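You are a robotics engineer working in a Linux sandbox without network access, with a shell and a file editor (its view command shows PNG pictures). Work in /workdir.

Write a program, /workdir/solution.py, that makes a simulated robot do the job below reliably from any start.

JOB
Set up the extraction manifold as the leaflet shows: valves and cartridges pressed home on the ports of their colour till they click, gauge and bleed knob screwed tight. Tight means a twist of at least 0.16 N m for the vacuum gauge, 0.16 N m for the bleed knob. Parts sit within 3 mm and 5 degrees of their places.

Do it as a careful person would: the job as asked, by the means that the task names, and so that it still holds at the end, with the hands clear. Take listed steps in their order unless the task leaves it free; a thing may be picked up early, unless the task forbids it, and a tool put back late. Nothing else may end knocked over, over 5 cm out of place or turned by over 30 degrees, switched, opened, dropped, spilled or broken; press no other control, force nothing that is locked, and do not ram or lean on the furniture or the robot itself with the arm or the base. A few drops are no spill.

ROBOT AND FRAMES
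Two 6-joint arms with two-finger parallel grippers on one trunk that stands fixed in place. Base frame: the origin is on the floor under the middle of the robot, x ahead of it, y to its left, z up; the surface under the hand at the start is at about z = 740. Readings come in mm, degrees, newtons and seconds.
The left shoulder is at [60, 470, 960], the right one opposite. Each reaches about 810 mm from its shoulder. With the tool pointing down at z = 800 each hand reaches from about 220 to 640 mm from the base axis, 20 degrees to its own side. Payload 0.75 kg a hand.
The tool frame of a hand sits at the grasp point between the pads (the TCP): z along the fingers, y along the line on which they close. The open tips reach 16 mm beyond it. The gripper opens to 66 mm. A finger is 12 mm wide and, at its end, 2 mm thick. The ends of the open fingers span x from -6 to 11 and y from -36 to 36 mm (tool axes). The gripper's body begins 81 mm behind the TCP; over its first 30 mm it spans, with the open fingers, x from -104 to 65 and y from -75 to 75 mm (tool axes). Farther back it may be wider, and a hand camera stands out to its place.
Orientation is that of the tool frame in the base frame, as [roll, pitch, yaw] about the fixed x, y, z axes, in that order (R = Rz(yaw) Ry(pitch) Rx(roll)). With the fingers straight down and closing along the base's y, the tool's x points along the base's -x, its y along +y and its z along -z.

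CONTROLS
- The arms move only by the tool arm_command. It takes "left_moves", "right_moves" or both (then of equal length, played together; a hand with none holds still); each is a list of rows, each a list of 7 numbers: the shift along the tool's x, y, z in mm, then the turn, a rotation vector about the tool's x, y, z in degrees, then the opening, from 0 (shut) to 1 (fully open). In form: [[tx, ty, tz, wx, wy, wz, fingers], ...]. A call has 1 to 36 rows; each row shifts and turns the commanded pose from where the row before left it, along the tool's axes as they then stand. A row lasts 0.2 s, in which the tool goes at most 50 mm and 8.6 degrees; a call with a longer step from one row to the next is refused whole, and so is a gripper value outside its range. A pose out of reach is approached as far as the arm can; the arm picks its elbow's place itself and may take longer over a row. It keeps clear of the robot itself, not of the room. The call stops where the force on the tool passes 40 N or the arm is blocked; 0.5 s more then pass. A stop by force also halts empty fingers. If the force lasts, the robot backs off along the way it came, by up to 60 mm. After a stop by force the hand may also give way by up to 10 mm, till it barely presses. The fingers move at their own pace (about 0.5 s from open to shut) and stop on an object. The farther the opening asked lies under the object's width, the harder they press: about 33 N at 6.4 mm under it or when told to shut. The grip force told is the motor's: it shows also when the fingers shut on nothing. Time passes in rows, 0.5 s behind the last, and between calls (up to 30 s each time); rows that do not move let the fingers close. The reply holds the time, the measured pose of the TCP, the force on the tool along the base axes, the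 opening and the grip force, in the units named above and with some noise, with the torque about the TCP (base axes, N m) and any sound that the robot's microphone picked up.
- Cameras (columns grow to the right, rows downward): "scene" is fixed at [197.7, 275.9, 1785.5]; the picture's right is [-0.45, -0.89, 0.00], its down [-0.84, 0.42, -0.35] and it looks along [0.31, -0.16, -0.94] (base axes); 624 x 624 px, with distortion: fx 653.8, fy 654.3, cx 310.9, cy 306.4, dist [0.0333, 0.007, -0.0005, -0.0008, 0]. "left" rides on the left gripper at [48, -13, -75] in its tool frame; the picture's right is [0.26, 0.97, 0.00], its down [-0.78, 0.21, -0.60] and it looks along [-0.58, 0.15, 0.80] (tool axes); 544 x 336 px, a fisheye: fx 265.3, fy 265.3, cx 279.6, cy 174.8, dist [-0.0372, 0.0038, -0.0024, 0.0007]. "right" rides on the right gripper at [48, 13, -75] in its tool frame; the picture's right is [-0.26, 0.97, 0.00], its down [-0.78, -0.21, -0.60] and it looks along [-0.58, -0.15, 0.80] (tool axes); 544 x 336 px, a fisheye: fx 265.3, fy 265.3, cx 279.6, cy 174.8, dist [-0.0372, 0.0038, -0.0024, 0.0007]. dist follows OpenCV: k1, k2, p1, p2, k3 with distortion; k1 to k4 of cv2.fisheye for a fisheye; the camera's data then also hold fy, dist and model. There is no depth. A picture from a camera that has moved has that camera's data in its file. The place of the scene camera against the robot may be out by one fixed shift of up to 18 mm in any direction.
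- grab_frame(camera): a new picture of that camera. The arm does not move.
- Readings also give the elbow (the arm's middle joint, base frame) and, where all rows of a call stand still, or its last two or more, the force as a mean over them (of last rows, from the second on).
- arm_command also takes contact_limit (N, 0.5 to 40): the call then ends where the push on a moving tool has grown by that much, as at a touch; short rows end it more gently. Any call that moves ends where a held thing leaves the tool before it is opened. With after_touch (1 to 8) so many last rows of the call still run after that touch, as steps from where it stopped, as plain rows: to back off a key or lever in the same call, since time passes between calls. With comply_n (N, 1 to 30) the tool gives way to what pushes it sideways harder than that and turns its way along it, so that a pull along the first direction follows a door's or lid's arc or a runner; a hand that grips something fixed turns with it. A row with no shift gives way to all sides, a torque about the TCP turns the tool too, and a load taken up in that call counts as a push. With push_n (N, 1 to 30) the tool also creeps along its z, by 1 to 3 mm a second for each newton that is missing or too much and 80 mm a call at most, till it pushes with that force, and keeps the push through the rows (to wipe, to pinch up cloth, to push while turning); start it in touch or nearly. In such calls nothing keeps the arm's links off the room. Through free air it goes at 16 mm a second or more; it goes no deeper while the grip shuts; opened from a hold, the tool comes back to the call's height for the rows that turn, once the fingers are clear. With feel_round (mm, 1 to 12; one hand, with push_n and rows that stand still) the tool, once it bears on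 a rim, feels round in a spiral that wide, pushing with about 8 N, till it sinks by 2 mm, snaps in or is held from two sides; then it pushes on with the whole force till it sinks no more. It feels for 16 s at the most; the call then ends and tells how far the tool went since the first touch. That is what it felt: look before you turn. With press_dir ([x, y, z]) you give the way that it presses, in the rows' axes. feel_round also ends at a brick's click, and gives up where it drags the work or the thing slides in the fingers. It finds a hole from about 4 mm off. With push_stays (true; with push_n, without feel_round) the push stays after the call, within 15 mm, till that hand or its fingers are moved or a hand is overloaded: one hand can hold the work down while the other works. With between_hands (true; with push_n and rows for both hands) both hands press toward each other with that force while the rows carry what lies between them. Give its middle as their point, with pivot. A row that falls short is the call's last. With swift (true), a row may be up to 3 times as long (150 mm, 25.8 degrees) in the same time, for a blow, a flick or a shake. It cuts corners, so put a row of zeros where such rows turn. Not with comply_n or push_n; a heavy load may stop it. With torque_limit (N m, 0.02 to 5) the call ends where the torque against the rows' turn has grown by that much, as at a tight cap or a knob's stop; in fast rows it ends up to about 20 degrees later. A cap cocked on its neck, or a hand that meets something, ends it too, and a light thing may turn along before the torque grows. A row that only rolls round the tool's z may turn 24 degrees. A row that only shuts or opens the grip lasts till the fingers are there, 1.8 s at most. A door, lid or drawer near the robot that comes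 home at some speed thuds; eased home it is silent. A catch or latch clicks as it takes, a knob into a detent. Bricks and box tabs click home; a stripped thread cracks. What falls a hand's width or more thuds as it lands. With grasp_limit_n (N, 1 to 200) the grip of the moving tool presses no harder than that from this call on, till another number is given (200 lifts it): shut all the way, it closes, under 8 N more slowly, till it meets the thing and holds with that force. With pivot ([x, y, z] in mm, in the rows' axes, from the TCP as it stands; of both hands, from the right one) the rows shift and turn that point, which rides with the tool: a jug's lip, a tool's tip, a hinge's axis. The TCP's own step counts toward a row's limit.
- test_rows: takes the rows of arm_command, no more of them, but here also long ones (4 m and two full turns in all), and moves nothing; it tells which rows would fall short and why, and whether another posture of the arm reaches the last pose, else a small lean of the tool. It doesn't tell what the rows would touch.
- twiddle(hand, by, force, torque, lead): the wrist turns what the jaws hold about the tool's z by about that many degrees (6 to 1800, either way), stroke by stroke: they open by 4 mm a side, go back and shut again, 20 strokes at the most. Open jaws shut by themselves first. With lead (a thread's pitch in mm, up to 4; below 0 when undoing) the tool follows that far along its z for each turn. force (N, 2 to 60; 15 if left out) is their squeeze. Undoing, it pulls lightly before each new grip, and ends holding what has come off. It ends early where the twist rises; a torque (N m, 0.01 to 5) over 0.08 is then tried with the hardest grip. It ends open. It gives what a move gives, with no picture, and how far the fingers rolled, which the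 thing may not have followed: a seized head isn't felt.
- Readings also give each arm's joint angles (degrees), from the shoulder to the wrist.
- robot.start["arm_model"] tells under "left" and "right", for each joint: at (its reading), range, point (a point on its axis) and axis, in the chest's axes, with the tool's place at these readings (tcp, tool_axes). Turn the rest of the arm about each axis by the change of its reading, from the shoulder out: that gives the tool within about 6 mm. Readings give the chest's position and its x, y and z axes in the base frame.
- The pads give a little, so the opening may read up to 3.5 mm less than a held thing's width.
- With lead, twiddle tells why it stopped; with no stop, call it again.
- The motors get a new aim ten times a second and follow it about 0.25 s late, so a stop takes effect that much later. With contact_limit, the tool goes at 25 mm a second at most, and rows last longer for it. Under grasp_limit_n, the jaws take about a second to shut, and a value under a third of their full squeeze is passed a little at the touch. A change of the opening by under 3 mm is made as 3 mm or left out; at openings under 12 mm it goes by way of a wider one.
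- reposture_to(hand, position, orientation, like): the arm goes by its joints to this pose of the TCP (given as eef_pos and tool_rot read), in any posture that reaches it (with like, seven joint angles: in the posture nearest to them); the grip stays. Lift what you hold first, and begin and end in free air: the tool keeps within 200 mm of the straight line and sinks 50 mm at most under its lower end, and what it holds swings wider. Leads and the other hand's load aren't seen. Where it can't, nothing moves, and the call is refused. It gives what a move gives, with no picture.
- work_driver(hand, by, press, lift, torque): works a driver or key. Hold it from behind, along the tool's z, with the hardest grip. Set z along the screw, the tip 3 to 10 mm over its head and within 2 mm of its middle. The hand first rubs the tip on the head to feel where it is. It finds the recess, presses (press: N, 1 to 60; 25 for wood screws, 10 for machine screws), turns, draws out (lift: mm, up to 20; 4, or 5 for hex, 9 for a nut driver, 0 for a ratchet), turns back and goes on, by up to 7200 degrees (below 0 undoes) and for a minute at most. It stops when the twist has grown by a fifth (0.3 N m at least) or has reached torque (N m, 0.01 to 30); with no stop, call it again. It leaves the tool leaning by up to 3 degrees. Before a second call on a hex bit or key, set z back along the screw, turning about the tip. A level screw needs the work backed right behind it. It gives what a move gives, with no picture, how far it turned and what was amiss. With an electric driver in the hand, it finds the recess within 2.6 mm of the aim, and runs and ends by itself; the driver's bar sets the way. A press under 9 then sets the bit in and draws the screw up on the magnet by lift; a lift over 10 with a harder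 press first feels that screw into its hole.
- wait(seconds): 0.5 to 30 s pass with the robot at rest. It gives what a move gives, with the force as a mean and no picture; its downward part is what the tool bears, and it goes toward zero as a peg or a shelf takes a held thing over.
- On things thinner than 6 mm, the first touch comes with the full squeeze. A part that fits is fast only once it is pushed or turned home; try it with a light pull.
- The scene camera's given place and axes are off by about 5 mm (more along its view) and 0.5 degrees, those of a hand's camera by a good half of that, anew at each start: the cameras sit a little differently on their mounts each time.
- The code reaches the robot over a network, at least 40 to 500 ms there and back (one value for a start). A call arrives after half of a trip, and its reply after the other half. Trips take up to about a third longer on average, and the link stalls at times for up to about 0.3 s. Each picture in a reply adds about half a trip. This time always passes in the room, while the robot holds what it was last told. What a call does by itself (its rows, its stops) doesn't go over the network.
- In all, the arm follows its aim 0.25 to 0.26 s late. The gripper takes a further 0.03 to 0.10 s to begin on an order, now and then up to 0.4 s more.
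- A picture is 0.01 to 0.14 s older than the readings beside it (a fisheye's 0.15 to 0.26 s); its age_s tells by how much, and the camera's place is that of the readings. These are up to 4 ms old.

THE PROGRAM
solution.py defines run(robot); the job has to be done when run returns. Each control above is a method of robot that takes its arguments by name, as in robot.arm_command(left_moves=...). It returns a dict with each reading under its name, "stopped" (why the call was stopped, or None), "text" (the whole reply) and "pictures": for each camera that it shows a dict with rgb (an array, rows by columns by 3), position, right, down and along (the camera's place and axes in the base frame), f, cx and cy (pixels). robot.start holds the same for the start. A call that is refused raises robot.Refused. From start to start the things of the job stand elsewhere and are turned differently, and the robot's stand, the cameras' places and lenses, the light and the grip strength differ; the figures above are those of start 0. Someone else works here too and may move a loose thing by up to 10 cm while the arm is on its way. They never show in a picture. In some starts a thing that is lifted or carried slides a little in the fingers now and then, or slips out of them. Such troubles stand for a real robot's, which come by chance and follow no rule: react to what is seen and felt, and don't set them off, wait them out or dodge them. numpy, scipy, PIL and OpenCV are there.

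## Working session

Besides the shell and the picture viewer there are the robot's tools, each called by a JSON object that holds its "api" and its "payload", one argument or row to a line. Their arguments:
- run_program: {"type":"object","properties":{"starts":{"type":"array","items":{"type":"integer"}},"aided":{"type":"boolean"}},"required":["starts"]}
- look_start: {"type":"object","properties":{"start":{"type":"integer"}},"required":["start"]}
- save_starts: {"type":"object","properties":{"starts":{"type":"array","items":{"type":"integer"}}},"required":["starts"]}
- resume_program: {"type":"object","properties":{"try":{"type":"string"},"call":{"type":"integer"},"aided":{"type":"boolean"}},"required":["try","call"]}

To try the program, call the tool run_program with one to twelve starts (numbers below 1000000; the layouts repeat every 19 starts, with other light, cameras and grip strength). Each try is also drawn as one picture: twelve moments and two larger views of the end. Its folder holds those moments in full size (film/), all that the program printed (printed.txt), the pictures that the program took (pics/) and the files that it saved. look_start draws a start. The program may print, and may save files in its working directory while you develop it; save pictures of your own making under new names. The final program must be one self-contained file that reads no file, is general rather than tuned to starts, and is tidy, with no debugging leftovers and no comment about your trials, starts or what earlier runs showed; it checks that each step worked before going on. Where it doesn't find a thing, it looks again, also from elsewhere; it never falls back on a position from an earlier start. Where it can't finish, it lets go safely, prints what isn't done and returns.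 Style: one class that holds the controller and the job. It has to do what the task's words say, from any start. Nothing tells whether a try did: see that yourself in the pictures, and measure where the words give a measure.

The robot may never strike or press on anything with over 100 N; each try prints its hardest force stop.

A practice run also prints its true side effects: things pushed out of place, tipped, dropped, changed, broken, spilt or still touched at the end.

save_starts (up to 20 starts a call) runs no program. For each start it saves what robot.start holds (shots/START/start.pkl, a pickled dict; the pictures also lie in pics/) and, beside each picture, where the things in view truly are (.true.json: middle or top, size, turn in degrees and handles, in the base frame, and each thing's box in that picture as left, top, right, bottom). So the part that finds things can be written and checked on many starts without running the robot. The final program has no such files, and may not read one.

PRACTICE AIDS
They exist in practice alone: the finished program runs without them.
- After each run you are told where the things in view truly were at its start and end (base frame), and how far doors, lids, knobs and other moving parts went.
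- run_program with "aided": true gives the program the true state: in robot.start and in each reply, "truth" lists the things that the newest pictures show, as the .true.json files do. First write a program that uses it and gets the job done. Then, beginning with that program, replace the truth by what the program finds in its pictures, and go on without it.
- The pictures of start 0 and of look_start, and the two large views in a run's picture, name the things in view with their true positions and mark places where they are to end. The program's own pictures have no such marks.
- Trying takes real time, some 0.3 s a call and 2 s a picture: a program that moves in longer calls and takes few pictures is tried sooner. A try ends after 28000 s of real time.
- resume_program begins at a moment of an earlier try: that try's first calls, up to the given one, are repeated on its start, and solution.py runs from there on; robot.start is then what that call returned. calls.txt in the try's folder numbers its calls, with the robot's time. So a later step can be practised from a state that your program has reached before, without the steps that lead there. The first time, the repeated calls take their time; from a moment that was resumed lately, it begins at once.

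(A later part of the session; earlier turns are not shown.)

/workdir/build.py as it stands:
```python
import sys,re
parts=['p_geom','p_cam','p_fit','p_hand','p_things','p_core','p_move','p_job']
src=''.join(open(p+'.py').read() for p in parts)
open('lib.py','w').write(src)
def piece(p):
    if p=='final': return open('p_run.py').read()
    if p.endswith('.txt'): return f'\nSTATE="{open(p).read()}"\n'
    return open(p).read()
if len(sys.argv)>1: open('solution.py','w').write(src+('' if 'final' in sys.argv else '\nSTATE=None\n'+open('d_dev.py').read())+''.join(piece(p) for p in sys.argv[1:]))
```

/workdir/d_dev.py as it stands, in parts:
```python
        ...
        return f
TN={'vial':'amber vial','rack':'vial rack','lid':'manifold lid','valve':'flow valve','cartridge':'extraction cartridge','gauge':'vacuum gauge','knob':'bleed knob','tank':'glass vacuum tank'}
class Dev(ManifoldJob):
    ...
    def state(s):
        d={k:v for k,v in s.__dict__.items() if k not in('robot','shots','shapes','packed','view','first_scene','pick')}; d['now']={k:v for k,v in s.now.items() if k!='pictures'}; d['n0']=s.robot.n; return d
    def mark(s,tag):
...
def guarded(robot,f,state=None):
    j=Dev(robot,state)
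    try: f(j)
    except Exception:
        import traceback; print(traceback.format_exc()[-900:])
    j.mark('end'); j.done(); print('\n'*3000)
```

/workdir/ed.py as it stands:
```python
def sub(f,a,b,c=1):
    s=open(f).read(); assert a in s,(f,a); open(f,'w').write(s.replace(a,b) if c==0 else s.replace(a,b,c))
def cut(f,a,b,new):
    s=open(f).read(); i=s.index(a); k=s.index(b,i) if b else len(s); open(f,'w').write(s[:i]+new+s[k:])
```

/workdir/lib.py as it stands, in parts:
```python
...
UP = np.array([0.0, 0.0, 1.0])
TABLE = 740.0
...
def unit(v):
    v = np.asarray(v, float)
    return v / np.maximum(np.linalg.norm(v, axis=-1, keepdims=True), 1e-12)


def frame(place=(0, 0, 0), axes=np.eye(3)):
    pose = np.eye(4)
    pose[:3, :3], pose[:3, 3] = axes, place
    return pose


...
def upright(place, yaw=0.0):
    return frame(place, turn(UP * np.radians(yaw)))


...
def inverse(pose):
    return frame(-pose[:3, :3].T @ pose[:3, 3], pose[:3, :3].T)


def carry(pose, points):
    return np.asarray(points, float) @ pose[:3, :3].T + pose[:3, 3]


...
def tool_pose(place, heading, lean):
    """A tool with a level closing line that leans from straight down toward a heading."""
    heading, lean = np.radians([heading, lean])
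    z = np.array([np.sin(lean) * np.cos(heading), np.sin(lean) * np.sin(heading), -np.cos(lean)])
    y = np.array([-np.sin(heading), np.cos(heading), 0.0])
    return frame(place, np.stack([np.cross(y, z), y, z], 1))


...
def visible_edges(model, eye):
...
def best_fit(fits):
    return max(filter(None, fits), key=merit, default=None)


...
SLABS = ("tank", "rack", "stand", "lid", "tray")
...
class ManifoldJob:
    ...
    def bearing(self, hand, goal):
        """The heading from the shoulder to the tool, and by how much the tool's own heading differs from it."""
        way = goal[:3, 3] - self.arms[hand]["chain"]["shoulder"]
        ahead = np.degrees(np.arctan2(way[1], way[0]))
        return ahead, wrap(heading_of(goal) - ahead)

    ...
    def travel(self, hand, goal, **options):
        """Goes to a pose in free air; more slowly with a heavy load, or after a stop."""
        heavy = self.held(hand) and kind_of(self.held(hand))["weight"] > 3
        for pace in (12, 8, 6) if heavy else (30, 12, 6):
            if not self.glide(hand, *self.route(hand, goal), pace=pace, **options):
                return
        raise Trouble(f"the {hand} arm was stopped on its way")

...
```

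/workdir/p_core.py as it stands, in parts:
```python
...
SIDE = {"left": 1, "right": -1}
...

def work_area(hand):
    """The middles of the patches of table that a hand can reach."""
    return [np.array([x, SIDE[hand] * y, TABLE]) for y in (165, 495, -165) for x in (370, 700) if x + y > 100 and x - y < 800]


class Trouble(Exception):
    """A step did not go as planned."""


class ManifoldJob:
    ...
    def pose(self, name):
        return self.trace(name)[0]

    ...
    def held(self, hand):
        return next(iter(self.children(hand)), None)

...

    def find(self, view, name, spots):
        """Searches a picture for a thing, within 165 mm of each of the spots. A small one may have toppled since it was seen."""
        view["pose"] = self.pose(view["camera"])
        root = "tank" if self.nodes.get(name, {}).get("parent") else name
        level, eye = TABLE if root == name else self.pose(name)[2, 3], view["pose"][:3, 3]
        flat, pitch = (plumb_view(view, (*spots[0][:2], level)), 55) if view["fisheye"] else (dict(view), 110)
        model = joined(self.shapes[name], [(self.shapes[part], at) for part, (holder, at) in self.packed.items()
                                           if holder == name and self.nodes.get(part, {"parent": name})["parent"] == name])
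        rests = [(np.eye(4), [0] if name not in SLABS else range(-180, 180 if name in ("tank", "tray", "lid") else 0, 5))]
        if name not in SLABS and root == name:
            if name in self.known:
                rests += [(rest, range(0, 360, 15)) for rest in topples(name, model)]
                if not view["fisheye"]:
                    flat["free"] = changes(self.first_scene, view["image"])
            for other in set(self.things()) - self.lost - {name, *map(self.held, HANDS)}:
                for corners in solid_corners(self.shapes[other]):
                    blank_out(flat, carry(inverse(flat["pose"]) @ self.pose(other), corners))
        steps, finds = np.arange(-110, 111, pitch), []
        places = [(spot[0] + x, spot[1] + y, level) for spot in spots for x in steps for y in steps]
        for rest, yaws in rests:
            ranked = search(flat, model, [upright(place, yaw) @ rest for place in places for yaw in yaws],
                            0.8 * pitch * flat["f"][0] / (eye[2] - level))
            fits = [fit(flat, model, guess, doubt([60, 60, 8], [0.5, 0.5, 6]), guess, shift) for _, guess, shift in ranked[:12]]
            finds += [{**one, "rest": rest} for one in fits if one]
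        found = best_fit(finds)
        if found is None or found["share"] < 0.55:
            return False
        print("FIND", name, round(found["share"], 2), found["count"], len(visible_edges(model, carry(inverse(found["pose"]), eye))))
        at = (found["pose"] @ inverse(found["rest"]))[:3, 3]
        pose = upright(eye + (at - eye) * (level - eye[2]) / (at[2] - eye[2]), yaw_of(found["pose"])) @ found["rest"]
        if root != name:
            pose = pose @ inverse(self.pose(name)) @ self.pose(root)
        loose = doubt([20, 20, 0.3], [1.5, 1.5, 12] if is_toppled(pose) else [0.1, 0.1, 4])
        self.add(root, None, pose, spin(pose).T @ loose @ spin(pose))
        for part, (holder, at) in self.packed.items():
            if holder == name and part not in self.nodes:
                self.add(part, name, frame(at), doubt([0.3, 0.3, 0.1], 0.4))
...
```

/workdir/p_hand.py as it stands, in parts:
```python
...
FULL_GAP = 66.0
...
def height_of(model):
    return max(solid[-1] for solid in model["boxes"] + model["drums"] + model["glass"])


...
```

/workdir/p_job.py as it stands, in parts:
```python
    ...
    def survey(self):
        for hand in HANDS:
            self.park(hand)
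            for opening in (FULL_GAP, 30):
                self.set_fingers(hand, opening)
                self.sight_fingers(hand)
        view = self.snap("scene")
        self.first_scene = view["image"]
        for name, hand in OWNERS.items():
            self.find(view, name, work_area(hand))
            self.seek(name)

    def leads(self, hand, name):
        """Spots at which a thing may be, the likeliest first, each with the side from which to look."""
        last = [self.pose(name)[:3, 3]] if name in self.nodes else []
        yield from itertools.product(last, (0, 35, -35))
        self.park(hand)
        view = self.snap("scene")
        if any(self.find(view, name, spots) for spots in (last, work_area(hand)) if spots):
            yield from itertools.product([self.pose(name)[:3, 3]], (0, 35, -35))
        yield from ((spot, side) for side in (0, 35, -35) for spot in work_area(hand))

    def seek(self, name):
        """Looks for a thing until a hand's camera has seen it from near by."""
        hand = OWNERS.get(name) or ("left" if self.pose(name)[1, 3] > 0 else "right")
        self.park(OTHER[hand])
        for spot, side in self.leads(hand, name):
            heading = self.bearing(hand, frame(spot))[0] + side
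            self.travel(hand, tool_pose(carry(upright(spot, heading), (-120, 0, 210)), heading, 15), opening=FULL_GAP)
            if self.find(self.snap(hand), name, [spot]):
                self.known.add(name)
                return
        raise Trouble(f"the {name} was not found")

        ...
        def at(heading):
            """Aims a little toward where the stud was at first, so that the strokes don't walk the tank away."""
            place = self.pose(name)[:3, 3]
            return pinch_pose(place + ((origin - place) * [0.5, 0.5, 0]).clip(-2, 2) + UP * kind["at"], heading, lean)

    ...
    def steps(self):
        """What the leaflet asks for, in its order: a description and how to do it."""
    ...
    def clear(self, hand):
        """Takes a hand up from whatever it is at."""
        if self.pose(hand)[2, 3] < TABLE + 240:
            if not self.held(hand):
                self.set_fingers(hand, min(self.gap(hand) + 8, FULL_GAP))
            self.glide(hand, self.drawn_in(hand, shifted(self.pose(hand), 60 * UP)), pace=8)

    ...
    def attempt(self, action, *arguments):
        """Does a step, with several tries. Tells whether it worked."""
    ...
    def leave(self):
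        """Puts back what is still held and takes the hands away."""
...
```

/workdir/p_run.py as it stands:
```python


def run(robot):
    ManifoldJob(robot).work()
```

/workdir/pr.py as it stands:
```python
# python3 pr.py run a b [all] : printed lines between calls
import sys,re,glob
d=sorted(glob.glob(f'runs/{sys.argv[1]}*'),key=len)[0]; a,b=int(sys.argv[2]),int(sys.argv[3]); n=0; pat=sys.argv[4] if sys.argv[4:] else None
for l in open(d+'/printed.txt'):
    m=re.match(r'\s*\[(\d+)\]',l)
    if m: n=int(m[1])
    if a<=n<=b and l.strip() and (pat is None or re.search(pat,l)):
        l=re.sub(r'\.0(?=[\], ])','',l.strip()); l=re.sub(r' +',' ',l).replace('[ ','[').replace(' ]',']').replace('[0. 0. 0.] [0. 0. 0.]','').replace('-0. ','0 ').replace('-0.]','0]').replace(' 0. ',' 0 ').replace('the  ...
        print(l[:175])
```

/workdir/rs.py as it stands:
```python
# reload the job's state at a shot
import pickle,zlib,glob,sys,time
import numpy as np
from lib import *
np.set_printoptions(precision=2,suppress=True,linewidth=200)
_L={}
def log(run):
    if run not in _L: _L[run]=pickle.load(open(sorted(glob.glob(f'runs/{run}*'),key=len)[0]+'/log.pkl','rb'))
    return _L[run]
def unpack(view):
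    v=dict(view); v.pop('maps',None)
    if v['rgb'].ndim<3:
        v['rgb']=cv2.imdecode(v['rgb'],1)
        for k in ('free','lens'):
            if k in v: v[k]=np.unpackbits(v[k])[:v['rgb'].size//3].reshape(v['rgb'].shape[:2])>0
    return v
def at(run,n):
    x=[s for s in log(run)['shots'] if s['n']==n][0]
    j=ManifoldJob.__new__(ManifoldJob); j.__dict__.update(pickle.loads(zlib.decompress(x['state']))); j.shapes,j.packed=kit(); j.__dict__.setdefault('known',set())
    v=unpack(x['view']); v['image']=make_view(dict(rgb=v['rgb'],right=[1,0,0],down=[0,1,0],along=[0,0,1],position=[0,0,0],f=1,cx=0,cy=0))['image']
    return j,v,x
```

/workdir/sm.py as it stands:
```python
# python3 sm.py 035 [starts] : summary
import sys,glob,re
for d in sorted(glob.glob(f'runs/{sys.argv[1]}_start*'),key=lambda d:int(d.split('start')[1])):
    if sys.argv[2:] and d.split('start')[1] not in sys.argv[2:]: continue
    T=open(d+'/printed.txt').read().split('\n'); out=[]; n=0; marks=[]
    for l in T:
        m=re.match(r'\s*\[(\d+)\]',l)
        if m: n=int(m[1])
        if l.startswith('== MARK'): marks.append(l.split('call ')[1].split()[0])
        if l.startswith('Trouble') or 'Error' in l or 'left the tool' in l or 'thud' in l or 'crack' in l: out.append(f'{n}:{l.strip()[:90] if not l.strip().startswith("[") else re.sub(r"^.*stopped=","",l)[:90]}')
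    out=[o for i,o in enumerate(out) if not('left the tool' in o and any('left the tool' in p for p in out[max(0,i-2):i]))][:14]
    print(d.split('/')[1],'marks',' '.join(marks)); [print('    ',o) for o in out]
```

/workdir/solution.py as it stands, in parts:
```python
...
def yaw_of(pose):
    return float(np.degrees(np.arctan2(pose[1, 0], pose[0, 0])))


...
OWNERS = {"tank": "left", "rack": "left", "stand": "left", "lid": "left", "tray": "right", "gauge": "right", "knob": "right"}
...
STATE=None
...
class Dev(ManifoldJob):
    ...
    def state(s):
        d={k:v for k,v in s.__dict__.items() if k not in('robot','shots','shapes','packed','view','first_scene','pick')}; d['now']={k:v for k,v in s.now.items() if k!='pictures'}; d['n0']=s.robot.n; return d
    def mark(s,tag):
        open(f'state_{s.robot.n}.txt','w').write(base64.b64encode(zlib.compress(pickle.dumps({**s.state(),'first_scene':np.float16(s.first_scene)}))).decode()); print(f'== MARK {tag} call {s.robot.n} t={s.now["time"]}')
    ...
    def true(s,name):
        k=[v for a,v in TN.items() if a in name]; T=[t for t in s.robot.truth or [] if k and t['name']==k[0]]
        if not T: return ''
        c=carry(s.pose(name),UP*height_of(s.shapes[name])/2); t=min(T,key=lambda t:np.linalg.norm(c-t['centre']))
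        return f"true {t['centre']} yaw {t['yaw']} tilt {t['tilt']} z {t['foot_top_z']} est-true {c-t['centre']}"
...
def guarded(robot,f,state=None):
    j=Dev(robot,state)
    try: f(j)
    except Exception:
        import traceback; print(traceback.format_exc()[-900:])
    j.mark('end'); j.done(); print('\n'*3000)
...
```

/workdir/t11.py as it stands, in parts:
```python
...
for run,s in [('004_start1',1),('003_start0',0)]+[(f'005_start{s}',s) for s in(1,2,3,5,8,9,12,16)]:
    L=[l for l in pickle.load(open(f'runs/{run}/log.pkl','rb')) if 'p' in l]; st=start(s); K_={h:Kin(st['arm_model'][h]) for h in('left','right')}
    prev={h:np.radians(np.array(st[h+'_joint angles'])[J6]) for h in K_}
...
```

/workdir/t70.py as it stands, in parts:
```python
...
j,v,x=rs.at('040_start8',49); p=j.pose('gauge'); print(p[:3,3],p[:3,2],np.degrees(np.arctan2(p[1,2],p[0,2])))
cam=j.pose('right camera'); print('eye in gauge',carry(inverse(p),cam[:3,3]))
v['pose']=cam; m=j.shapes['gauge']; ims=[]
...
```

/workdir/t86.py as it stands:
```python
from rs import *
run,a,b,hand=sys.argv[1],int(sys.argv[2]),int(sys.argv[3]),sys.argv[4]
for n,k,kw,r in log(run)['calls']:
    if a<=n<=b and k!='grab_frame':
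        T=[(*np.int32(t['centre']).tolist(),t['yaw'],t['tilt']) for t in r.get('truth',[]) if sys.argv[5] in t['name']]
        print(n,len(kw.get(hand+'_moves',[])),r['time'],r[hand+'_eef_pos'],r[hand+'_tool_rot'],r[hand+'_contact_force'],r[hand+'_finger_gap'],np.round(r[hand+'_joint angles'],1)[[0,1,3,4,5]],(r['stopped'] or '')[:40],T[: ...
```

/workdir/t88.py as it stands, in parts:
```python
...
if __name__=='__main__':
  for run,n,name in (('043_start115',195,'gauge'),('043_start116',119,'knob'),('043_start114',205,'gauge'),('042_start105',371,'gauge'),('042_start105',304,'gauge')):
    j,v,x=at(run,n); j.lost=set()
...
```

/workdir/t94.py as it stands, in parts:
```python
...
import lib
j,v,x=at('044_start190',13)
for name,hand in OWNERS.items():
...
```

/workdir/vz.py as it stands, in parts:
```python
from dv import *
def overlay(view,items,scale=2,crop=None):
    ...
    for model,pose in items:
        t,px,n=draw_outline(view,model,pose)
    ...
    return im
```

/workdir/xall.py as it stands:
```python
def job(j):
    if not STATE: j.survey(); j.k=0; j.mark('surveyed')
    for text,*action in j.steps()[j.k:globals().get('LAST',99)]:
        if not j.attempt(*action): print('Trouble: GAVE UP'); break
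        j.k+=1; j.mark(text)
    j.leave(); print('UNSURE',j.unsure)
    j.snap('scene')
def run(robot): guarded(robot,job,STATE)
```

View /workdir/v/a.png

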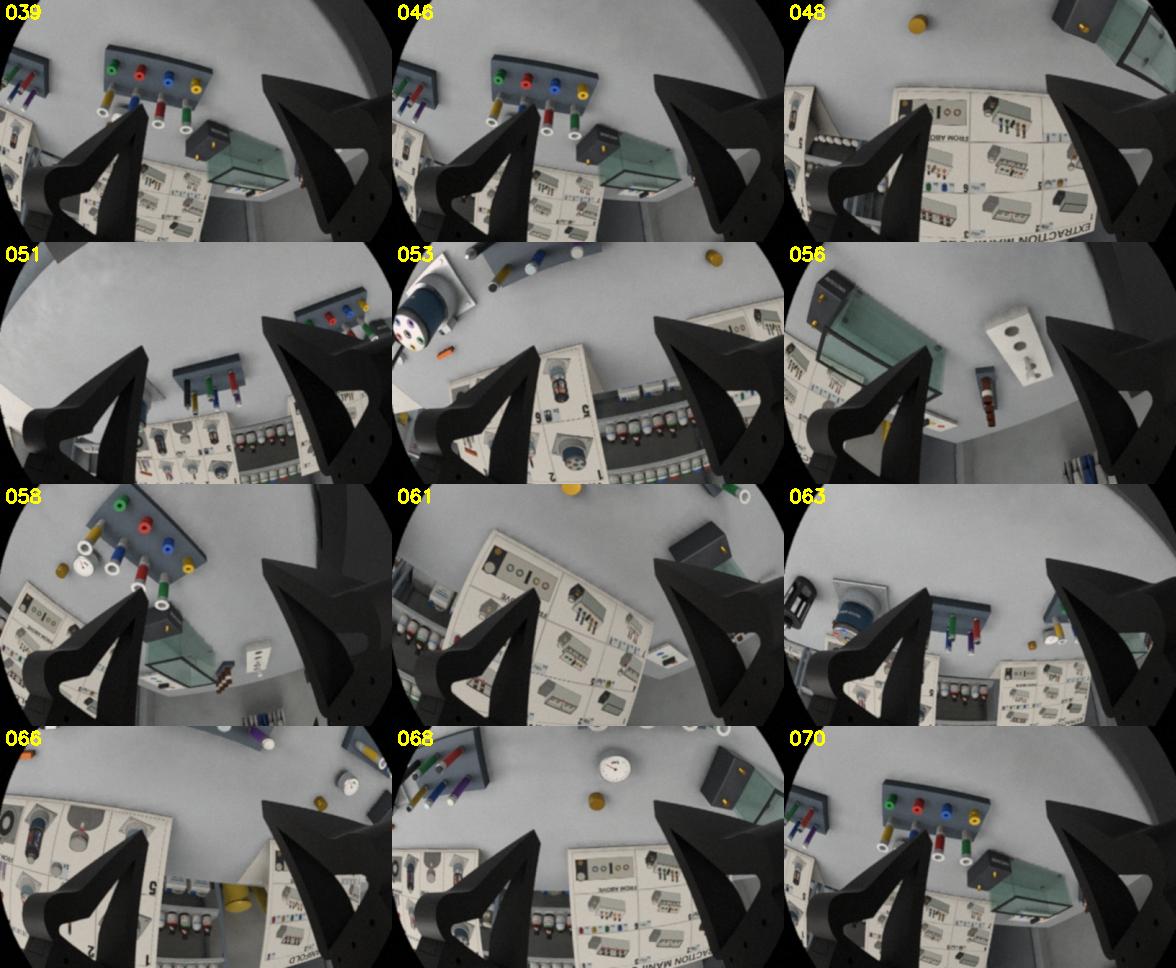

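```bash
cd /workdir && python3 - <<'E'
from ed import *
cut('p_core.py','def work_area','class Trouble','''def work_area(hand):
    """Spots that cover the table within a hand's reach, the likeliest first."""
    return [np.array([x, SIDE[hand] * y, TABLE]) for y in (260, 60, 460) for x in (550, 400, 700)]


''')
sub('p_core.py','''        steps, finds = np.arange(-110, 111, pitch), []
        places = [(spot[0] + x, spot[1] + y, level) for spot in spots for x in steps for y in steps]
''','''        steps, finds = np.arange(-110, 111, pitch), []
        places = sorted({(*(np.rint(spot[:2] / pitch) * pitch + (x, y)), level) for spot in spots for x in steps for y in steps})
''')
sub('p_core.py','''"""Searches a picture for a thing, within 165 mm of each of the spots. A small''','''"""Searches a picture for a thing round each of the spots. A small''')
cut('p_core.py','        found = best_fit(finds)\n','        at = (found','''        found = best_fit(finds)
        if found: print("FIND", name, round(found["share"], 2), found["count"], len(visible_edges(model, carry(inverse(found["pose"]), eye))))
        if found is None or found["share"] < least or found["count"] < 0.6 * least * len(visible_edges(model, carry(inverse(found["pose"]), eye))):
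            return False
''')
sub('p_core.py','def find(self, view, name, spots):','def find(self, view, name, spots, least=0.7):')
sub('p_job.py','''            self.find(view, name, work_area(hand))
            self.seek(name)
''','''            if not self.find(view, name, work_area(hand)) or name not in SLABS:
                self.seek(name)
''')
sub('p_job.py','self.find(view, name, spots) for spots','self.find(view, name, spots, 0.5) for spots')
sub('p_job.py','''            heading = self.bearing(hand, frame(spot))[0] + side
            self.travel(hand, tool_pose(carry(upright(spot, heading), (-120, 0, 210)), heading, 15), opening=FULL_GAP)
''','''            heading, offset = self.bearing(hand, frame(spot))[0] + side, (-120, 0, 190 + height_of(self.shapes[name]))
            self.travel(hand, tool_pose(carry(upright(spot, heading), offset), heading, 15), opening=FULL_GAP)
''')
sub('d_dev.py',"'first_scene','pick')}","'first_scene') and not callable(v)}")
sub('d_dev.py',"print(traceback.format_exc()[-900:])","print(traceback.format_exc()[-600:])")
E
python3 build.py xall.py
cat > t97.py <<'E'
# hand-camera finds of toppled things in old logs
from rs import *
import rs,io,contextlib,os
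from multiprocessing import Pool
TN={'gauge':'vacuum gauge','knob':'bleed knob'}
def f(run):
    out=[]
    if not os.path.exists(f'runs/{run}/log.pkl'): return out
    for x in log(run)['shots']:
        if x['view']['camera']!='right camera': continue
        j,v,_=at(run,x['n'])
        if j.held('right') or abs(j.pose('right')[2,3]-955)>25 or abs(j.pose('right')[2,2]+.966)>.01: continue
        names=[i[0] for i in x['items']] or [n for n in j.lost if n in TN]
        for name in names:
            if name not in TN: continue
            j.known={name}; T=[t for t in x['truth'] if t['name']==TN[name]]
            spot=carry(j.pose('right'),(0,0,0))+120*unit(j.pose('right')[:3,2]*[1,1,0]); spot[2]=TABLE
            s=io.StringIO()
            with contextlib.redirect_stdout(s): ok=j.find(v,name,[spot])
            c=carry(j.pose(name),UP*height_of(j.shapes[name])/2)
            out.append(f"{run} {x['n']} {s.getvalue().strip()} {ok} tilt {np.degrees(np.arccos(j.pose(name)[2,2].clip(-1,1))):.0f} | true {T and (T[0]['tilt'],int(np.linalg.norm(c-T[0]['centre'])),int(np.linalg.norm((spot-T[0]['centre'])[:2])))}")
    rs._L.clear(); return out
with Pool(2) as p:
    for o in p.imap(f,[d[5:] for d in sorted(glob.glob('runs/043*'))]+['042_start105','044_start194','044_start190','044_start193','044_start203']): [print(l,flush=True) for l in o]
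E
time python3 t97.py
```

```text
043_start110 117 FIND knob 1.0 48 48 True tilt 0 | true (0, 5, 4)
043_start110 134 FIND knob 1.0 48 48 True tilt 0 | true (0, 3, 13)
043_start111 178 FIND gauge 0.89 83 93 True tilt 50 | true (50, 1, 31)
043_start113 126 FIND knob 1.0 48 48 True tilt 0 | true (0, 2, 6)
043_start115 195 FIND gauge 0.84 75 89 True tilt 90 | true (90, 5, 22)
043_start116 119 FIND knob 1.0 49 49 True tilt 90 | true (90, 4, 12)
043_start117 174 FIND gauge 0.82 75 91 True tilt 50 | true (50, 5, 15)
042_start105 304 FIND gauge 0.88 84 96 True tilt 50 | true (50, 6, 9)
042_start105 358 FIND gauge 0.63 53 84 False tilt 180 | true (180, 5, 9)
044_start194 298 FIND gauge 0.89 81 91 True tilt 0 | true (0, 5, 3)
044_start190 16 FIND knob 0.75 12 49 False tilt 0 | true (0, 207, 204)
044_start193 16 FIND knob 0.81 21 49 True tilt 90 | true (0, 5, 143)
044_start193 226 FIND knob 1.0 48 48 True tilt 0 | true (0, 10, 13)
044_start203 310 FIND gauge 0.87 79 91 True tilt 0 | true (0, 6, 5)
real	0m22.638s
user	0m43.673s
sys	0m0.617s
```

```bash
cd /workdir && python3 - <<'E'
from ed import *
sub('p_core.py','''found["share"] < least or found["count"] < 0.6 * least * len(''','''found["share"] < 0.58 or found["count"] < least * len(''')
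sub('p_core.py','least=0.7):','least=0.5):')
sub('p_job.py','self.find(view, name, spots, 0.5) for spots','self.find(view, name, spots, 0.3) for spots')
E
cat > x23.py <<'E'
def job(j):
    find=j.find
    j.find=lambda view,*a: view['fisheye'] and find(view,*a)
    j.attempt(j.survey); j.mark('surveyed'); del j.find
    for n in OWNERS: print('SURVEY',n,n in j.nodes and (j.pose(n)[:3,3],yaw_of(j.pose(n)),j.true(n)))
    plan=j.plan
    def forced(*a):
        h=plan(*a); h.update(near=12.0,at=36); return h
    j.plan=forced
    text,*action=[s for s in j.steps() if s[0].startswith('lid')][0]
    print('RESULT',j.attempt(*action),j.true('lid')); del j.plan
    j.leave()
def run(robot): guarded(robot,job,STATE)
E
python3 build.py x23.py && python3 - <<'E'
import solution,pickle
class R:
    start=pickle.load(open('shots/0/start.pkl','rb')); Refused=KeyError
j=solution.Dev(R()); j.find=lambda:1; pickle.dumps(j.state()); print('ok')
E
```

```text
ok
```

{"api": "run_program", "payload": {
  "starts": [208,211,214,220,224,230],
  "aided": true
}}

```text
start 208: the program ran to its end; ended at 251 s after 104 calls; force stops 0; side effects: none; picture: runs/046_start208/film.png
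truly, at the start (base frame, mm): vial rack middle [371.0, 279.0, 781.0], turned -102.0 degrees; amber vial middle [561.0, 411.0, 782.0], turned -124.0 degrees; amber vial middle [535.0, 373.0, 782.0], turned -124.0 degrees; amber vial middle [510.0, 335.0, 782.0], turned -124.0 degrees; amber vial middle [484.0, 297.0, 782.0], turned -124.0 degrees; manifold lid middle [786.0, 339.0, 760.0], turned -90.0 degrees; flow valve middle [420.0, -269.0, 764.0], turned -78.0 degrees; flow valve middle [401.0, -179.0, 764.0], turned -78.0 degrees; flow valve middle [430.0, -314.0, 764.0], turned -78.0 degrees; flow valve middle [411.0, -224.0, 764.0], turned -78.0 degrees; extraction cartridge middle [460.0, -213.0, 786.0], turned -78.0 degrees; extraction cartridge middle [479.0, -303.0, 786.0], turned -78.0 degrees; extraction cartridge middle [450.0, -168.0, 786.0], turned -78.0 degrees; extraction cartridge middle [469.0, -258.0, 786.0], turned -78.0 degrees; vacuum gauge middle [554.0, -267.0, 757.0], turned -75.0 degrees; bleed knob middle [627.0, -283.0, 750.0], turned -93.0 degrees
truly, at the end (base frame, mm): vial rack middle [371.0, 279.0, 781.0], turned -102.0 degrees; amber vial middle [561.0, 411.0, 782.0], turned -124.0 degrees; amber vial middle [535.0, 373.0, 782.0], turned -124.0 degrees; amber vial middle [510.0, 335.0, 782.0], turned -124.0 degrees; amber vial middle [484.0, 297.0, 782.0], turned -124.0 degrees; manifold lid middle [535.0, 69.0, 858.0], turned -90.0 degrees; flow valve middle [420.0, -269.0, 764.0], turned -78.0 degrees; flow valve middle [401.0, -179.0, 764.0], turned -78.0 degrees; flow valve middle [411.0, -224.0, 764.0], turned -78.0 degrees; extraction cartridge middle [450.0, -168.0, 786.0], turned -78.0 degrees; vacuum gauge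 middle [554.0, -267.0, 757.0], turned -75.0 degrees; bleed knob middle [627.0, -283.0, 750.0], turned -93.0 degrees

start 211: the program ran to its end; ended at 250 s after 105 calls; force stops 0; side effects: none; picture: runs/046_start211/film.png
truly, at the start (base frame, mm): vial rack middle [387.0, 349.0, 781.0], turned -70.0 degrees; amber vial middle [500.0, 450.0, 782.0], turned -73.0 degrees; amber vial middle [513.0, 406.0, 782.0], turned -73.0 degrees; amber vial middle [527.0, 362.0, 782.0], turned -73.0 degrees; amber vial middle [540.0, 318.0, 782.0], turned -73.0 degrees; manifold lid middle [757.0, 340.0, 760.0], turned -67.0 degrees; flow valve middle [413.0, -241.0, 764.0], turned -75.0 degrees; flow valve middle [390.0, -152.0, 764.0], turned -75.0 degrees; flow valve middle [425.0, -286.0, 764.0], turned -75.0 degrees; flow valve middle [402.0, -197.0, 764.0], turned -75.0 degrees; extraction cartridge middle [450.0, -184.0, 786.0], turned -75.0 degrees; extraction cartridge middle [473.0, -273.0, 786.0], turned -75.0 degrees; extraction cartridge middle [438.0, -140.0, 786.0], turned -75.0 degrees; extraction cartridge middle [462.0, -229.0, 786.0], turned -75.0 degrees; vacuum gauge middle [575.0, -217.0, 757.0], turned -96.0 degrees; bleed knob middle [655.0, -328.0, 750.0], turned -54.0 degrees
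truly, at the end (base frame, mm): vial rack middle [387.0, 349.0, 781.0], turned -70.0 degrees; amber vial middle [500.0, 450.0, 782.0], turned -73.0 degrees; amber vial middle [513.0, 406.0, 782.0], turned -73.0 degrees; amber vial middle [527.0, 362.0, 782.0], turned -73.0 degrees; amber vial middle [540.0, 318.0, 782.0], turned -73.0 degrees; manifold lid middle [536.0, 69.0, 858.0], turned -90.0 degrees; flow valve middle [413.0, -241.0, 764.0], turned -75.0 degrees; flow valve middle [390.0, -152.0, 764.0], turned -75.0 degrees; flow valve middle [425.0, -286.0, 764.0], turned -75.0 degrees; flow valve middle [402.0, -197.0, 764.0], turned -75.0 degrees; extraction cartridge middle [450.0, -184.0, 786.0], turned -75.0 degrees; extraction cartridge middle [473.0, -273.0, 786.0], turned -75.0 degrees; extraction cartridge middle [438.0, -140.0, 786.0], turned -75.0 degrees; extraction cartridge middle [462.0, -229.0, 786.0], turned -75.0 degrees; vacuum gauge middle [575.0, -217.0, 757.0], turned -96.0 degrees; bleed knob middle [655.0, -328.0, 750.0], turned -54.0 degrees

start 214: the program ran to its end; ended at 277 s after 103 calls; force stops 0; side effects: none; picture: runs/046_start214/film.png
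truly, at the start (base frame, mm): vial rack middle [376.0, 242.0, 781.0], turned -112.0 degrees; amber vial middle [520.0, 405.0, 782.0], turned -58.0 degrees; amber vial middle [545.0, 366.0, 782.0], turned -58.0 degrees; amber vial middle [570.0, 327.0, 782.0], turned -58.0 degrees; amber vial middle [594.0, 288.0, 782.0], turned -58.0 degrees; manifold lid middle [756.0, 358.0, 760.0], turned -109.0 degrees; flow valve middle [393.0, -266.0, 764.0], turned -76.0 degrees; flow valve middle [370.0, -176.0, 764.0], turned -76.0 degrees; flow valve middle [404.0, -310.0, 764.0], turned -76.0 degrees; flow valve middle [381.0, -221.0, 764.0], turned -76.0 degrees; extraction cartridge middle [430.0, -209.0, 786.0], turned -76.0 degrees; extraction cartridge middle [452.0, -298.0, 786.0], turned -76.0 degrees; extraction cartridge middle [419.0, -164.0, 786.0], turned -76.0 degrees; extraction cartridge middle [441.0, -254.0, 786.0], turned -76.0 degrees; vacuum gauge middle [531.0, -184.0, 757.0], turned -109.0 degrees; bleed knob middle [583.0, -301.0, 750.0], turned -120.0 degrees
truly, at the end (base frame, mm): vial rack middle [376.0, 242.0, 781.0], turned -112.0 degrees; amber vial middle [520.0, 405.0, 782.0], turned -58.0 degrees; amber vial middle [545.0, 366.0, 782.0], turned -58.0 degrees; amber vial middle [570.0, 327.0, 782.0], turned -58.0 degrees; amber vial middle [594.0, 288.0, 782.0], turned -58.0 degrees; manifold lid middle [536.0, 70.0, 858.0], turned -90.0 degrees; flow valve middle [393.0, -266.0, 764.0], turned -76.0 degrees; flow valve middle [370.0, -176.0, 764.0], turned -76.0 degrees; flow valve middle [404.0, -310.0, 764.0], turned -76.0 degrees; flow valve middle [381.0, -221.0, 764.0], turned -76.0 degrees; extraction cartridge middle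 [430.0, -209.0, 786.0], turned -76.0 degrees; extraction cartridge middle [452.0, -298.0, 786.0], turned -76.0 degrees; extraction cartridge middle [419.0, -164.0, 786.0], turned -76.0 degrees; extraction cartridge middle [441.0, -254.0, 786.0], turned -76.0 degrees; vacuum gauge middle [531.0, -184.0, 757.0], turned -109.0 degrees; bleed knob middle [583.0, -301.0, 750.0], turned -120.0 degrees

start 220: the program ran to its end; ended at 314 s after 118 calls; force stops 1, the hardest at 40 N; side effects: none; picture: runs/046_start220/film.png
truly, at the start (base frame, mm): vial rack middle [367.0, 318.0, 781.0], turned -61.0 degrees; amber vial middle [599.0, 404.0, 782.0], turned -125.0 degrees; amber vial middle [573.0, 367.0, 782.0], turned -125.0 degrees; amber vial middle [546.0, 329.0, 782.0], turned -125.0 degrees; amber vial middle [520.0, 291.0, 782.0], turned -125.0 degrees; manifold lid middle [765.0, 328.0, 760.0], turned -91.0 degrees; flow valve middle [476.0, -311.0, 765.0], turned -87.0 degrees; flow valve middle [471.0, -219.0, 764.0], turned -87.0 degrees; flow valve middle [478.0, -357.0, 765.0], turned -87.0 degrees; flow valve middle [473.0, -265.0, 764.0], turned -87.0 degrees; extraction cartridge middle [523.0, -262.0, 786.0], turned -87.0 degrees; extraction cartridge middle [528.0, -354.0, 787.0], turned -87.0 degrees; extraction cartridge middle [521.0, -216.0, 786.0], turned -87.0 degrees; extraction cartridge middle [526.0, -308.0, 787.0], turned -87.0 degrees; vacuum gauge middle [631.0, -67.0, 757.0], turned -84.0 degrees; bleed knob middle [676.0, -256.0, 750.0], turned -124.0 degrees
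truly, at the end (base frame, mm): vial rack middle [367.0, 318.0, 781.0], turned -61.0 degrees; amber vial middle [599.0, 404.0, 782.0], turned -125.0 degrees; amber vial middle [573.0, 367.0, 782.0], turned -125.0 degrees; amber vial middle [546.0, 329.0, 782.0], turned -125.0 degrees; amber vial middle [520.0, 291.0, 782.0], turned -125.0 degrees; manifold lid middle [536.0, 70.0, 858.0], turned -90.0 degrees; flow valve middle [476.0, -311.0, 765.0], turned -87.0 degrees; flow valve middle [471.0, -219.0, 764.0], turned -87.0 degrees; flow valve middle [478.0, -357.0, 765.0], turned -87.0 degrees; flow valve middle [473.0, -265.0, 764.0], turned -87.0 degrees; extraction cartridge middle [523.0, -262.0, 786.0], turned -87.0 degrees; extraction cartridge middle [528.0, -354.0, 787.0], turned -87.0 degrees; extraction cartridge middle [521.0, -216.0, 786.0], turned -87.0 degrees; extraction cartridge middle [526.0, -308.0, 787.0], turned -87.0 degrees; vacuum gauge middle [631.0, -67.0, 757.0], turned -84.0 degrees; bleed knob middle [676.0, -256.0, 750.0], turned -124.0 degrees

start 224: the program ran to its end; ended at 306 s after 112 calls; force stops 0; side effects: none; picture: runs/046_start224/film.png
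truly, at the start (base frame, mm): vial rack middle [408.0, 285.0, 781.0], turned -93.0 degrees; amber vial middle [608.0, 411.0, 782.0], turned -92.0 degrees; amber vial middle [606.0, 365.0, 782.0], turned -92.0 degrees; amber vial middle [605.0, 319.0, 782.0], turned -92.0 degrees; amber vial middle [603.0, 273.0, 782.0], turned -92.0 degrees; manifold lid middle [742.0, 355.0, 760.0], turned -69.0 degrees; flow valve middle [354.0, -172.0, 764.0], turned -109.0 degrees; flow valve middle [384.0, -84.0, 764.0], turned -109.0 degrees; flow valve middle [340.0, -215.0, 764.0], turned -109.0 degrees; flow valve middle [369.0, -128.0, 764.0], turned -109.0 degrees; extraction cartridge middle [416.0, -144.0, 786.0], turned -109.0 degrees; extraction cartridge middle [387.0, -231.0, 786.0], turned -109.0 degrees; extraction cartridge middle [431.0, -100.0, 786.0], turned -109.0 degrees; extraction cartridge middle [402.0, -188.0, 786.0], turned -109.0 degrees; vacuum gauge middle [581.0, -171.0, 757.0], turned -121.0 degrees; bleed knob middle [506.0, -266.0, 750.0], turned -74.0 degrees
truly, at the end (base frame, mm): vial rack middle [408.0, 285.0, 781.0], turned -93.0 degrees; amber vial middle [608.0, 411.0, 782.0], turned -92.0 degrees; amber vial middle [606.0, 365.0, 782.0], turned -92.0 degrees; amber vial middle [605.0, 319.0, 782.0], turned -92.0 degrees; amber vial middle [603.0, 273.0, 782.0], turned -92.0 degrees; manifold lid middle [536.0, 70.0, 858.0], turned -90.0 degrees; flow valve middle [354.0, -172.0, 764.0], turned -109.0 degrees; flow valve middle [384.0, -84.0, 764.0], turned -109.0 degrees; flow valve middle [340.0, -215.0, 764.0], turned -109.0 degrees; flow valve middle [369.0, -128.0, 764.0], turned -109.0 degrees; extraction cartridge middle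 [416.0, -144.0, 786.0], turned -109.0 degrees; extraction cartridge middle [387.0, -231.0, 786.0], turned -109.0 degrees; extraction cartridge middle [431.0, -100.0, 786.0], turned -109.0 degrees; extraction cartridge middle [402.0, -188.0, 786.0], turned -109.0 degrees; vacuum gauge middle [581.0, -171.0, 757.0], turned -121.0 degrees; bleed knob middle [506.0, -266.0, 750.0], turned -74.0 degrees

start 230: the program ran to its end; ended at 248 s after 101 calls; force stops 1, the hardest at 40 N; side effects: none; picture: runs/046_start230/film.png
truly, at the start (base frame, mm): vial rack middle [387.0, 349.0, 781.0], turned -70.0 degrees; amber vial middle [500.0, 450.0, 782.0], turned -73.0 degrees; amber vial middle [513.0, 406.0, 782.0], turned -73.0 degrees; amber vial middle [527.0, 362.0, 782.0], turned -73.0 degrees; amber vial middle [540.0, 318.0, 782.0], turned -73.0 degrees; manifold lid middle [757.0, 340.0, 760.0], turned -67.0 degrees; flow valve middle [413.0, -241.0, 764.0], turned -75.0 degrees; flow valve middle [390.0, -153.0, 764.0], turned -75.0 degrees; flow valve middle [425.0, -286.0, 764.0], turned -75.0 degrees; flow valve middle [402.0, -197.0, 764.0], turned -75.0 degrees; extraction cartridge middle [450.0, -184.0, 786.0], turned -75.0 degrees; extraction cartridge middle [473.0, -273.0, 786.0], turned -75.0 degrees; extraction cartridge middle [438.0, -140.0, 786.0], turned -75.0 degrees; extraction cartridge middle [462.0, -229.0, 786.0], turned -75.0 degrees; vacuum gauge middle [575.0, -218.0, 757.0], turned -96.0 degrees; bleed knob middle [655.0, -328.0, 750.0], turned -54.0 degrees
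truly, at the end (base frame, mm): vial rack middle [387.0, 349.0, 781.0], turned -70.0 degrees; amber vial middle [500.0, 450.0, 782.0], turned -73.0 degrees; amber vial middle [513.0, 406.0, 782.0], turned -73.0 degrees; amber vial middle [527.0, 362.0, 782.0], turned -73.0 degrees; amber vial middle [540.0, 318.0, 782.0], turned -73.0 degrees; manifold lid middle [536.0, 71.0, 858.0], turned -90.0 degrees; flow valve middle [413.0, -241.0, 764.0], turned -75.0 degrees; flow valve middle [390.0, -153.0, 764.0], turned -75.0 degrees; flow valve middle [425.0, -286.0, 764.0], turned -75.0 degrees; flow valve middle [402.0, -197.0, 764.0], turned -75.0 degrees; extraction cartridge middle [450.0, -184.0, 786.0], turned -75.0 degrees; extraction cartridge middle [473.0, -273.0, 786.0], turned -75.0 degrees; extraction cartridge middle [438.0, -140.0, 786.0], turned -75.0 degrees; extraction cartridge middle [462.0, -229.0, 786.0], turned -75.0 degrees; vacuum gauge middle [575.0, -218.0, 757.0], turned -96.0 degrees; bleed knob middle [655.0, -328.0, 750.0], turned -54.0 degrees
```

```bash
cd /workdir && python3 sm.py 046; for d in runs/046*; do echo $d; grep -h "^FIND" $d/printed.txt | awk '{printf "%s:%s/%.2f ",$2,$3,$4/$5}'; echo; grep "^SURVEY" $d/printed.txt | sed -E 's/SURVEY (\w+) .*yaw (\S+) tilt.*est-true/\1/; s/\(array.*//' | tr '\n' ' '; echo; echo -n "lid tilt est/true: "; grep "left  lid: ok.*true" $d/printed.txt | sed -E 's/.*tilt ([0-9]+).*/\1/' | tr '\n' ' '; grep "^pick\|^plan\|force" $d/printed.txt | cut -c1-150; done
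```

```text
046_start208 marks 58 104
046_start211 marks 58 105
046_start214 marks 60 103
046_start220 marks 68 118
046_start224 marks 66 112
046_start230 marks 58 101
runs/046_start208
tank:0.69/0.15 tank:0.41/0.18 tank:0.54/0.30 tank:0.72/0.65 rack:0.39/0.20 rack:1.0/1.00 stand:0.83/0.83 lid:0.3/0.20 lid:0.37/0.36 lid:0.91/0.80 tray:0.91/0.68 gauge:0.9/0.90 knob:0.88/0.88 
SURVEY tank  rack [-3.1  1.5 -0. ]') SURVEY stand  lid [-6.7  1.   0. ]') SURVEY tray  gauge [  2.8 -11.6  -0.5]') knob [  2.  -12.4  -0.5]') 
lid tilt est/true: 0 0 4 1 1 1 plan lid {'at': 31.0, 'to': 1.4, 'ease': 3.4, 'score': 4.7}
pick lid 90.0 60 [ -0.  -0. 100.]
runs/046_start211
tank:0.56/0.19 tank:0.43/0.18 tank:0.46/0.20 tank:0.64/0.57 rack:0.4/0.23 rack:0.99/0.99 stand:0.85/0.71 lid:0.39/0.21 lid:0.35/0.34 lid:0.96/0.91 tray:0.94/0.65 gauge:0.92/0.92 knob:1.0/1.00 
SURVEY tank  rack [ 8.9  3.9 -0. ]') SURVEY stand  lid [ 9.1  4.1 -0. ]') SURVEY tray  gauge [ 1.8 -9.6 -0.5]') knob [  1.4 -10.3  -0.5]') 
lid tilt est/true: 0 2 1 1 1 0 plan lid {'at': 36.0, 'to': -0.2, 'ease': 0.9, 'score': 1.1}
pick lid 90.0 56 [ -0.  -0. 100.]
runs/046_start214
tank:0.72/0.19 tank:0.39/0.21 tank:0.4/0.25 tank:0.84/0.77 rack:0.31/0.24 rack:1.0/0.99 stand:0.83/0.81 lid:0.23/0.19 lid:0.34/0.31 lid:0.93/0.68 tray:0.49/0.30 tray:0.62/0.54 gauge:0.88/0.84 knob:0.94/0.94 
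SURVEY tank  rack [ 5.9  5.2 -0. ]') SURVEY stand  lid [ 2.6  9.2 -0. ]') SURVEY tray  gauge [  0.7 -15.8  -0.5]') knob [ -4.5 -16.8  -0.5]') 
lid tilt est/true: 0 1 1 0 1 0 plan lid {'at': 31.0, 'to': 1.3, 'ease': 5.7, 'score': 8.4}
pick lid 90.0 44 [ -0.   0. 100.]
runs/046_start220
tank:0.58/0.18 tank:0.38/0.15 tank:0.3/0.15 tank:0.76/0.67 rack:0.31/0.19 rack:1.0/0.91 stand:0.83/0.71 lid:0.28/0.26 lid:0.36/0.34 lid:0.94/0.89 tray:0.94/0.93 gauge:0.28/0.28 gauge:0.53/0.10 gauge:0.42/0.42 gauge:0.92/0.49 gauge:0.54/0.16 gauge:0.85/0.60 knob:0.82/0.82 
SURVEY tank  rack [ 3.4  6.4 -0. ]') SURVEY stand  lid [ 0.8 11.7 -0. ]') SURVEY tray  gauge [-8.   6.  -0.5]') knob [-4.7 13.2 -0.5]') 
lid tilt est/true: 0 1 1 1 0 1 plan lid {'at': 31.0, 'to': 2.0, 'ease': 4.8, 'score': 7.1}
pick lid 90.0 48 [ -0.  -0. 100.]
   [97] t=257.4 stopped=stopped in row 8 (left hand): the force on the tool passed its limit at 40 N (the readings are from after the stop); the comma
runs/046_start224
tank:0.34/0.13 tank:0.46/0.16 tank:0.5/0.28 tank:0.68/0.55 rack:0.39/0.35 rack:0.98/0.98 stand:0.87/0.64 lid:0.26/0.22 lid:0.34/0.34 lid:0.93/0.92 tray:0.31/0.19 tray:0.89/0.41 tray:0.12/0.09 tray:0.51/0.11 tray:0.93/0.82 gauge:0.9/0.60 knob:1.0/1.00 
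SURVEY tank  rack [-9.8 -5.3  0. ]') SURVEY stand  lid [-8.4 -8.4 -0. ]') SURVEY tray  gauge [-4.5  0.6 -0.5]') knob [-1.5 -2.7 -0.5]') 
lid tilt est/true: 0 0 0 1 0 1 plan lid {'at': 31.0, 'to': -1.9, 'ease': 5.9, 'score': 8.2}
pick lid 90.0 48 [ -0.  -0. 100.]
runs/046_start230
tank:0.48/0.16 tank:0.42/0.18 tank:0.4/0.19 tank:0.74/0.65 rack:0.35/0.21 rack:1.0/1.00 stand:0.86/0.70 lid:0.34/0.20 lid:0.34/0.33 lid:0.97/0.94 tray:0.93/0.72 gauge:0.92/0.92 knob:1.0/1.00 
SURVEY tank  rack [ 8.3  4.8 -0. ]') SURVEY stand  lid [ 8.1  4.4 -0. ]') SURVEY tray  gauge [ 2.6 -8.3 -0.5]') knob [ 1.9 -9.5 -0.5]') 
lid tilt est/true: 0 2 1 1 0 0 plan lid {'at': 36.0, 'to': -0.4, 'ease': 1.7, 'score': 1.9}
pick lid 90.0 56 [ -0.  -0. 100.]
   [79] t=199.5 stopped=stopped in row 8 (left hand): the force on the tool passed its limit at 40 N (the readings are from after the stop); the comma
```

```bash
cd /workdir && grep "^SURVEY tray" runs/046_start214/printed.txt; python3 pr.py 046_start214 45 58 | cut -c1-150 | head; python3 t86.py 046_start230 74 82 left lid | cut -c1-210;  python3 t86.py 046_start220 93 99 left lid | cut -c1-210; python3 show.py 046_start214 $(grep "right tray" runs/046_start214/printed.txt | head -1 | sed -E 's/.*\[([0-9]+)\] right.*/\1/') s=1.3 c=1
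```

```text
SURVEY tray (array([ 411.6, -250.4,  740. ]), -78.44002381442598, '')
[50] right tray: ok 0.93/646/s8 [-5.6 -1.1 8.1] [4.7 0.5 2.3]
FIND gauge 0.88 76 91
[55] right gauge: ok 0.89/77/s0 [0. 0.1 0.] [0. 0 0.]
FIND knob 0.94 45 48
74 8 194.3 [747.5, 350.6, 781.1] [178.6, 55.0, -153.0] [-3.0, 2.5, 0.1] 24.2 [ 20.   69.3  43.2 -62.2  44. ]  [(757, 340, 760, -67.0, 0)]
76 4 196.0 [746.0, 350.7, 778.9] [178.4, 54.9, -153.2] [4.5, -1.5, -2.0] 24.2 [ 20.   69.2  43.8 -62.5  43.9]  [(757, 340, 760, -67.0, 0)]
77 1 197.0 [745.8, 350.5, 778.8] [178.2, 54.5, -153.3] [-11.1, 4.6, 1.3] 13.6 [ 20.   69.3  43.4 -61.7  44.2]  [(756, 340, 760, -66.0, 0)]
79 22 199.5 [737.9, 364.9, 783.1] [173.8, 54.4, -152.7] [-10.0, 2.8, 1.9] 13.6 [ 20.   69.2  42.7 -61.5  49.5] stopped in row 8 (left hand): the force  [(749, 357, 764, -62.0, 2)]
81 36 207.8 [620.9, 259.1, 915.1] [174.0, 53.7, -164.4] [10.4, -6.7, -7.2] 13.6 [ 33.6  36.5  79.8 -63.8  48.8]  [(630, 247, 895, -74.0, 2)]
82 27 213.7 [490.4, 91.7, 943.2] [175.3, 54.1, -179.6] [1.5, -1.3, -3.4] 13.6 [ 55.8  31.2  83.6 -62.7  53.7]  [(496, 74, 923, -90.0, 1)]
93 1 251.3 [750.8, 338.3, 781.9] [-176.3, 46.7, -174.0] [-0.5, -1.0, 0.4] 13.6 [ 13.8  61.5  54.5 -31.   20.9]  [(765, 328, 760, -91.0, 0)]
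95 8 254.4 [747.0, 338.0, 782.9] [-176.5, 45.3, -174.4] [13.8, -3.9, -7.4] 13.6 [ 13.8  60.9  54.9 -28.   22.2]  [(761, 329, 761, -91.0, 1)]
97 36 257.4 [736.3, 340.8, 785.7] [-177.1, 43.2, -174.6] [-0.5, 0.2, -1.4] 13.6 [ 13.8  58.6  58.  -26.6  23.4] stopped in row 8 (left hand): the force  [(750, 332, 763, -91.0, 2)]
98 36 265.6 [698.2, 316.2, 900.5] [-177.6, 41.6, -175.4] [18.5, -5.7, -6.0] 13.6 [ 17.2  41.8  66.5 -21.9  33.5]  [(711, 309, 878, -91.0, 4)]
99 36 273.6 [534.2, 128.9, 935.3] [-179.9, 45.1, -176.1] [-7.6, 8.5, -4.5] 13.6 [ 46.5  30.8  80.8 -48.1  47.1]  [(547, 120, 913, -90.0, 1)]
```

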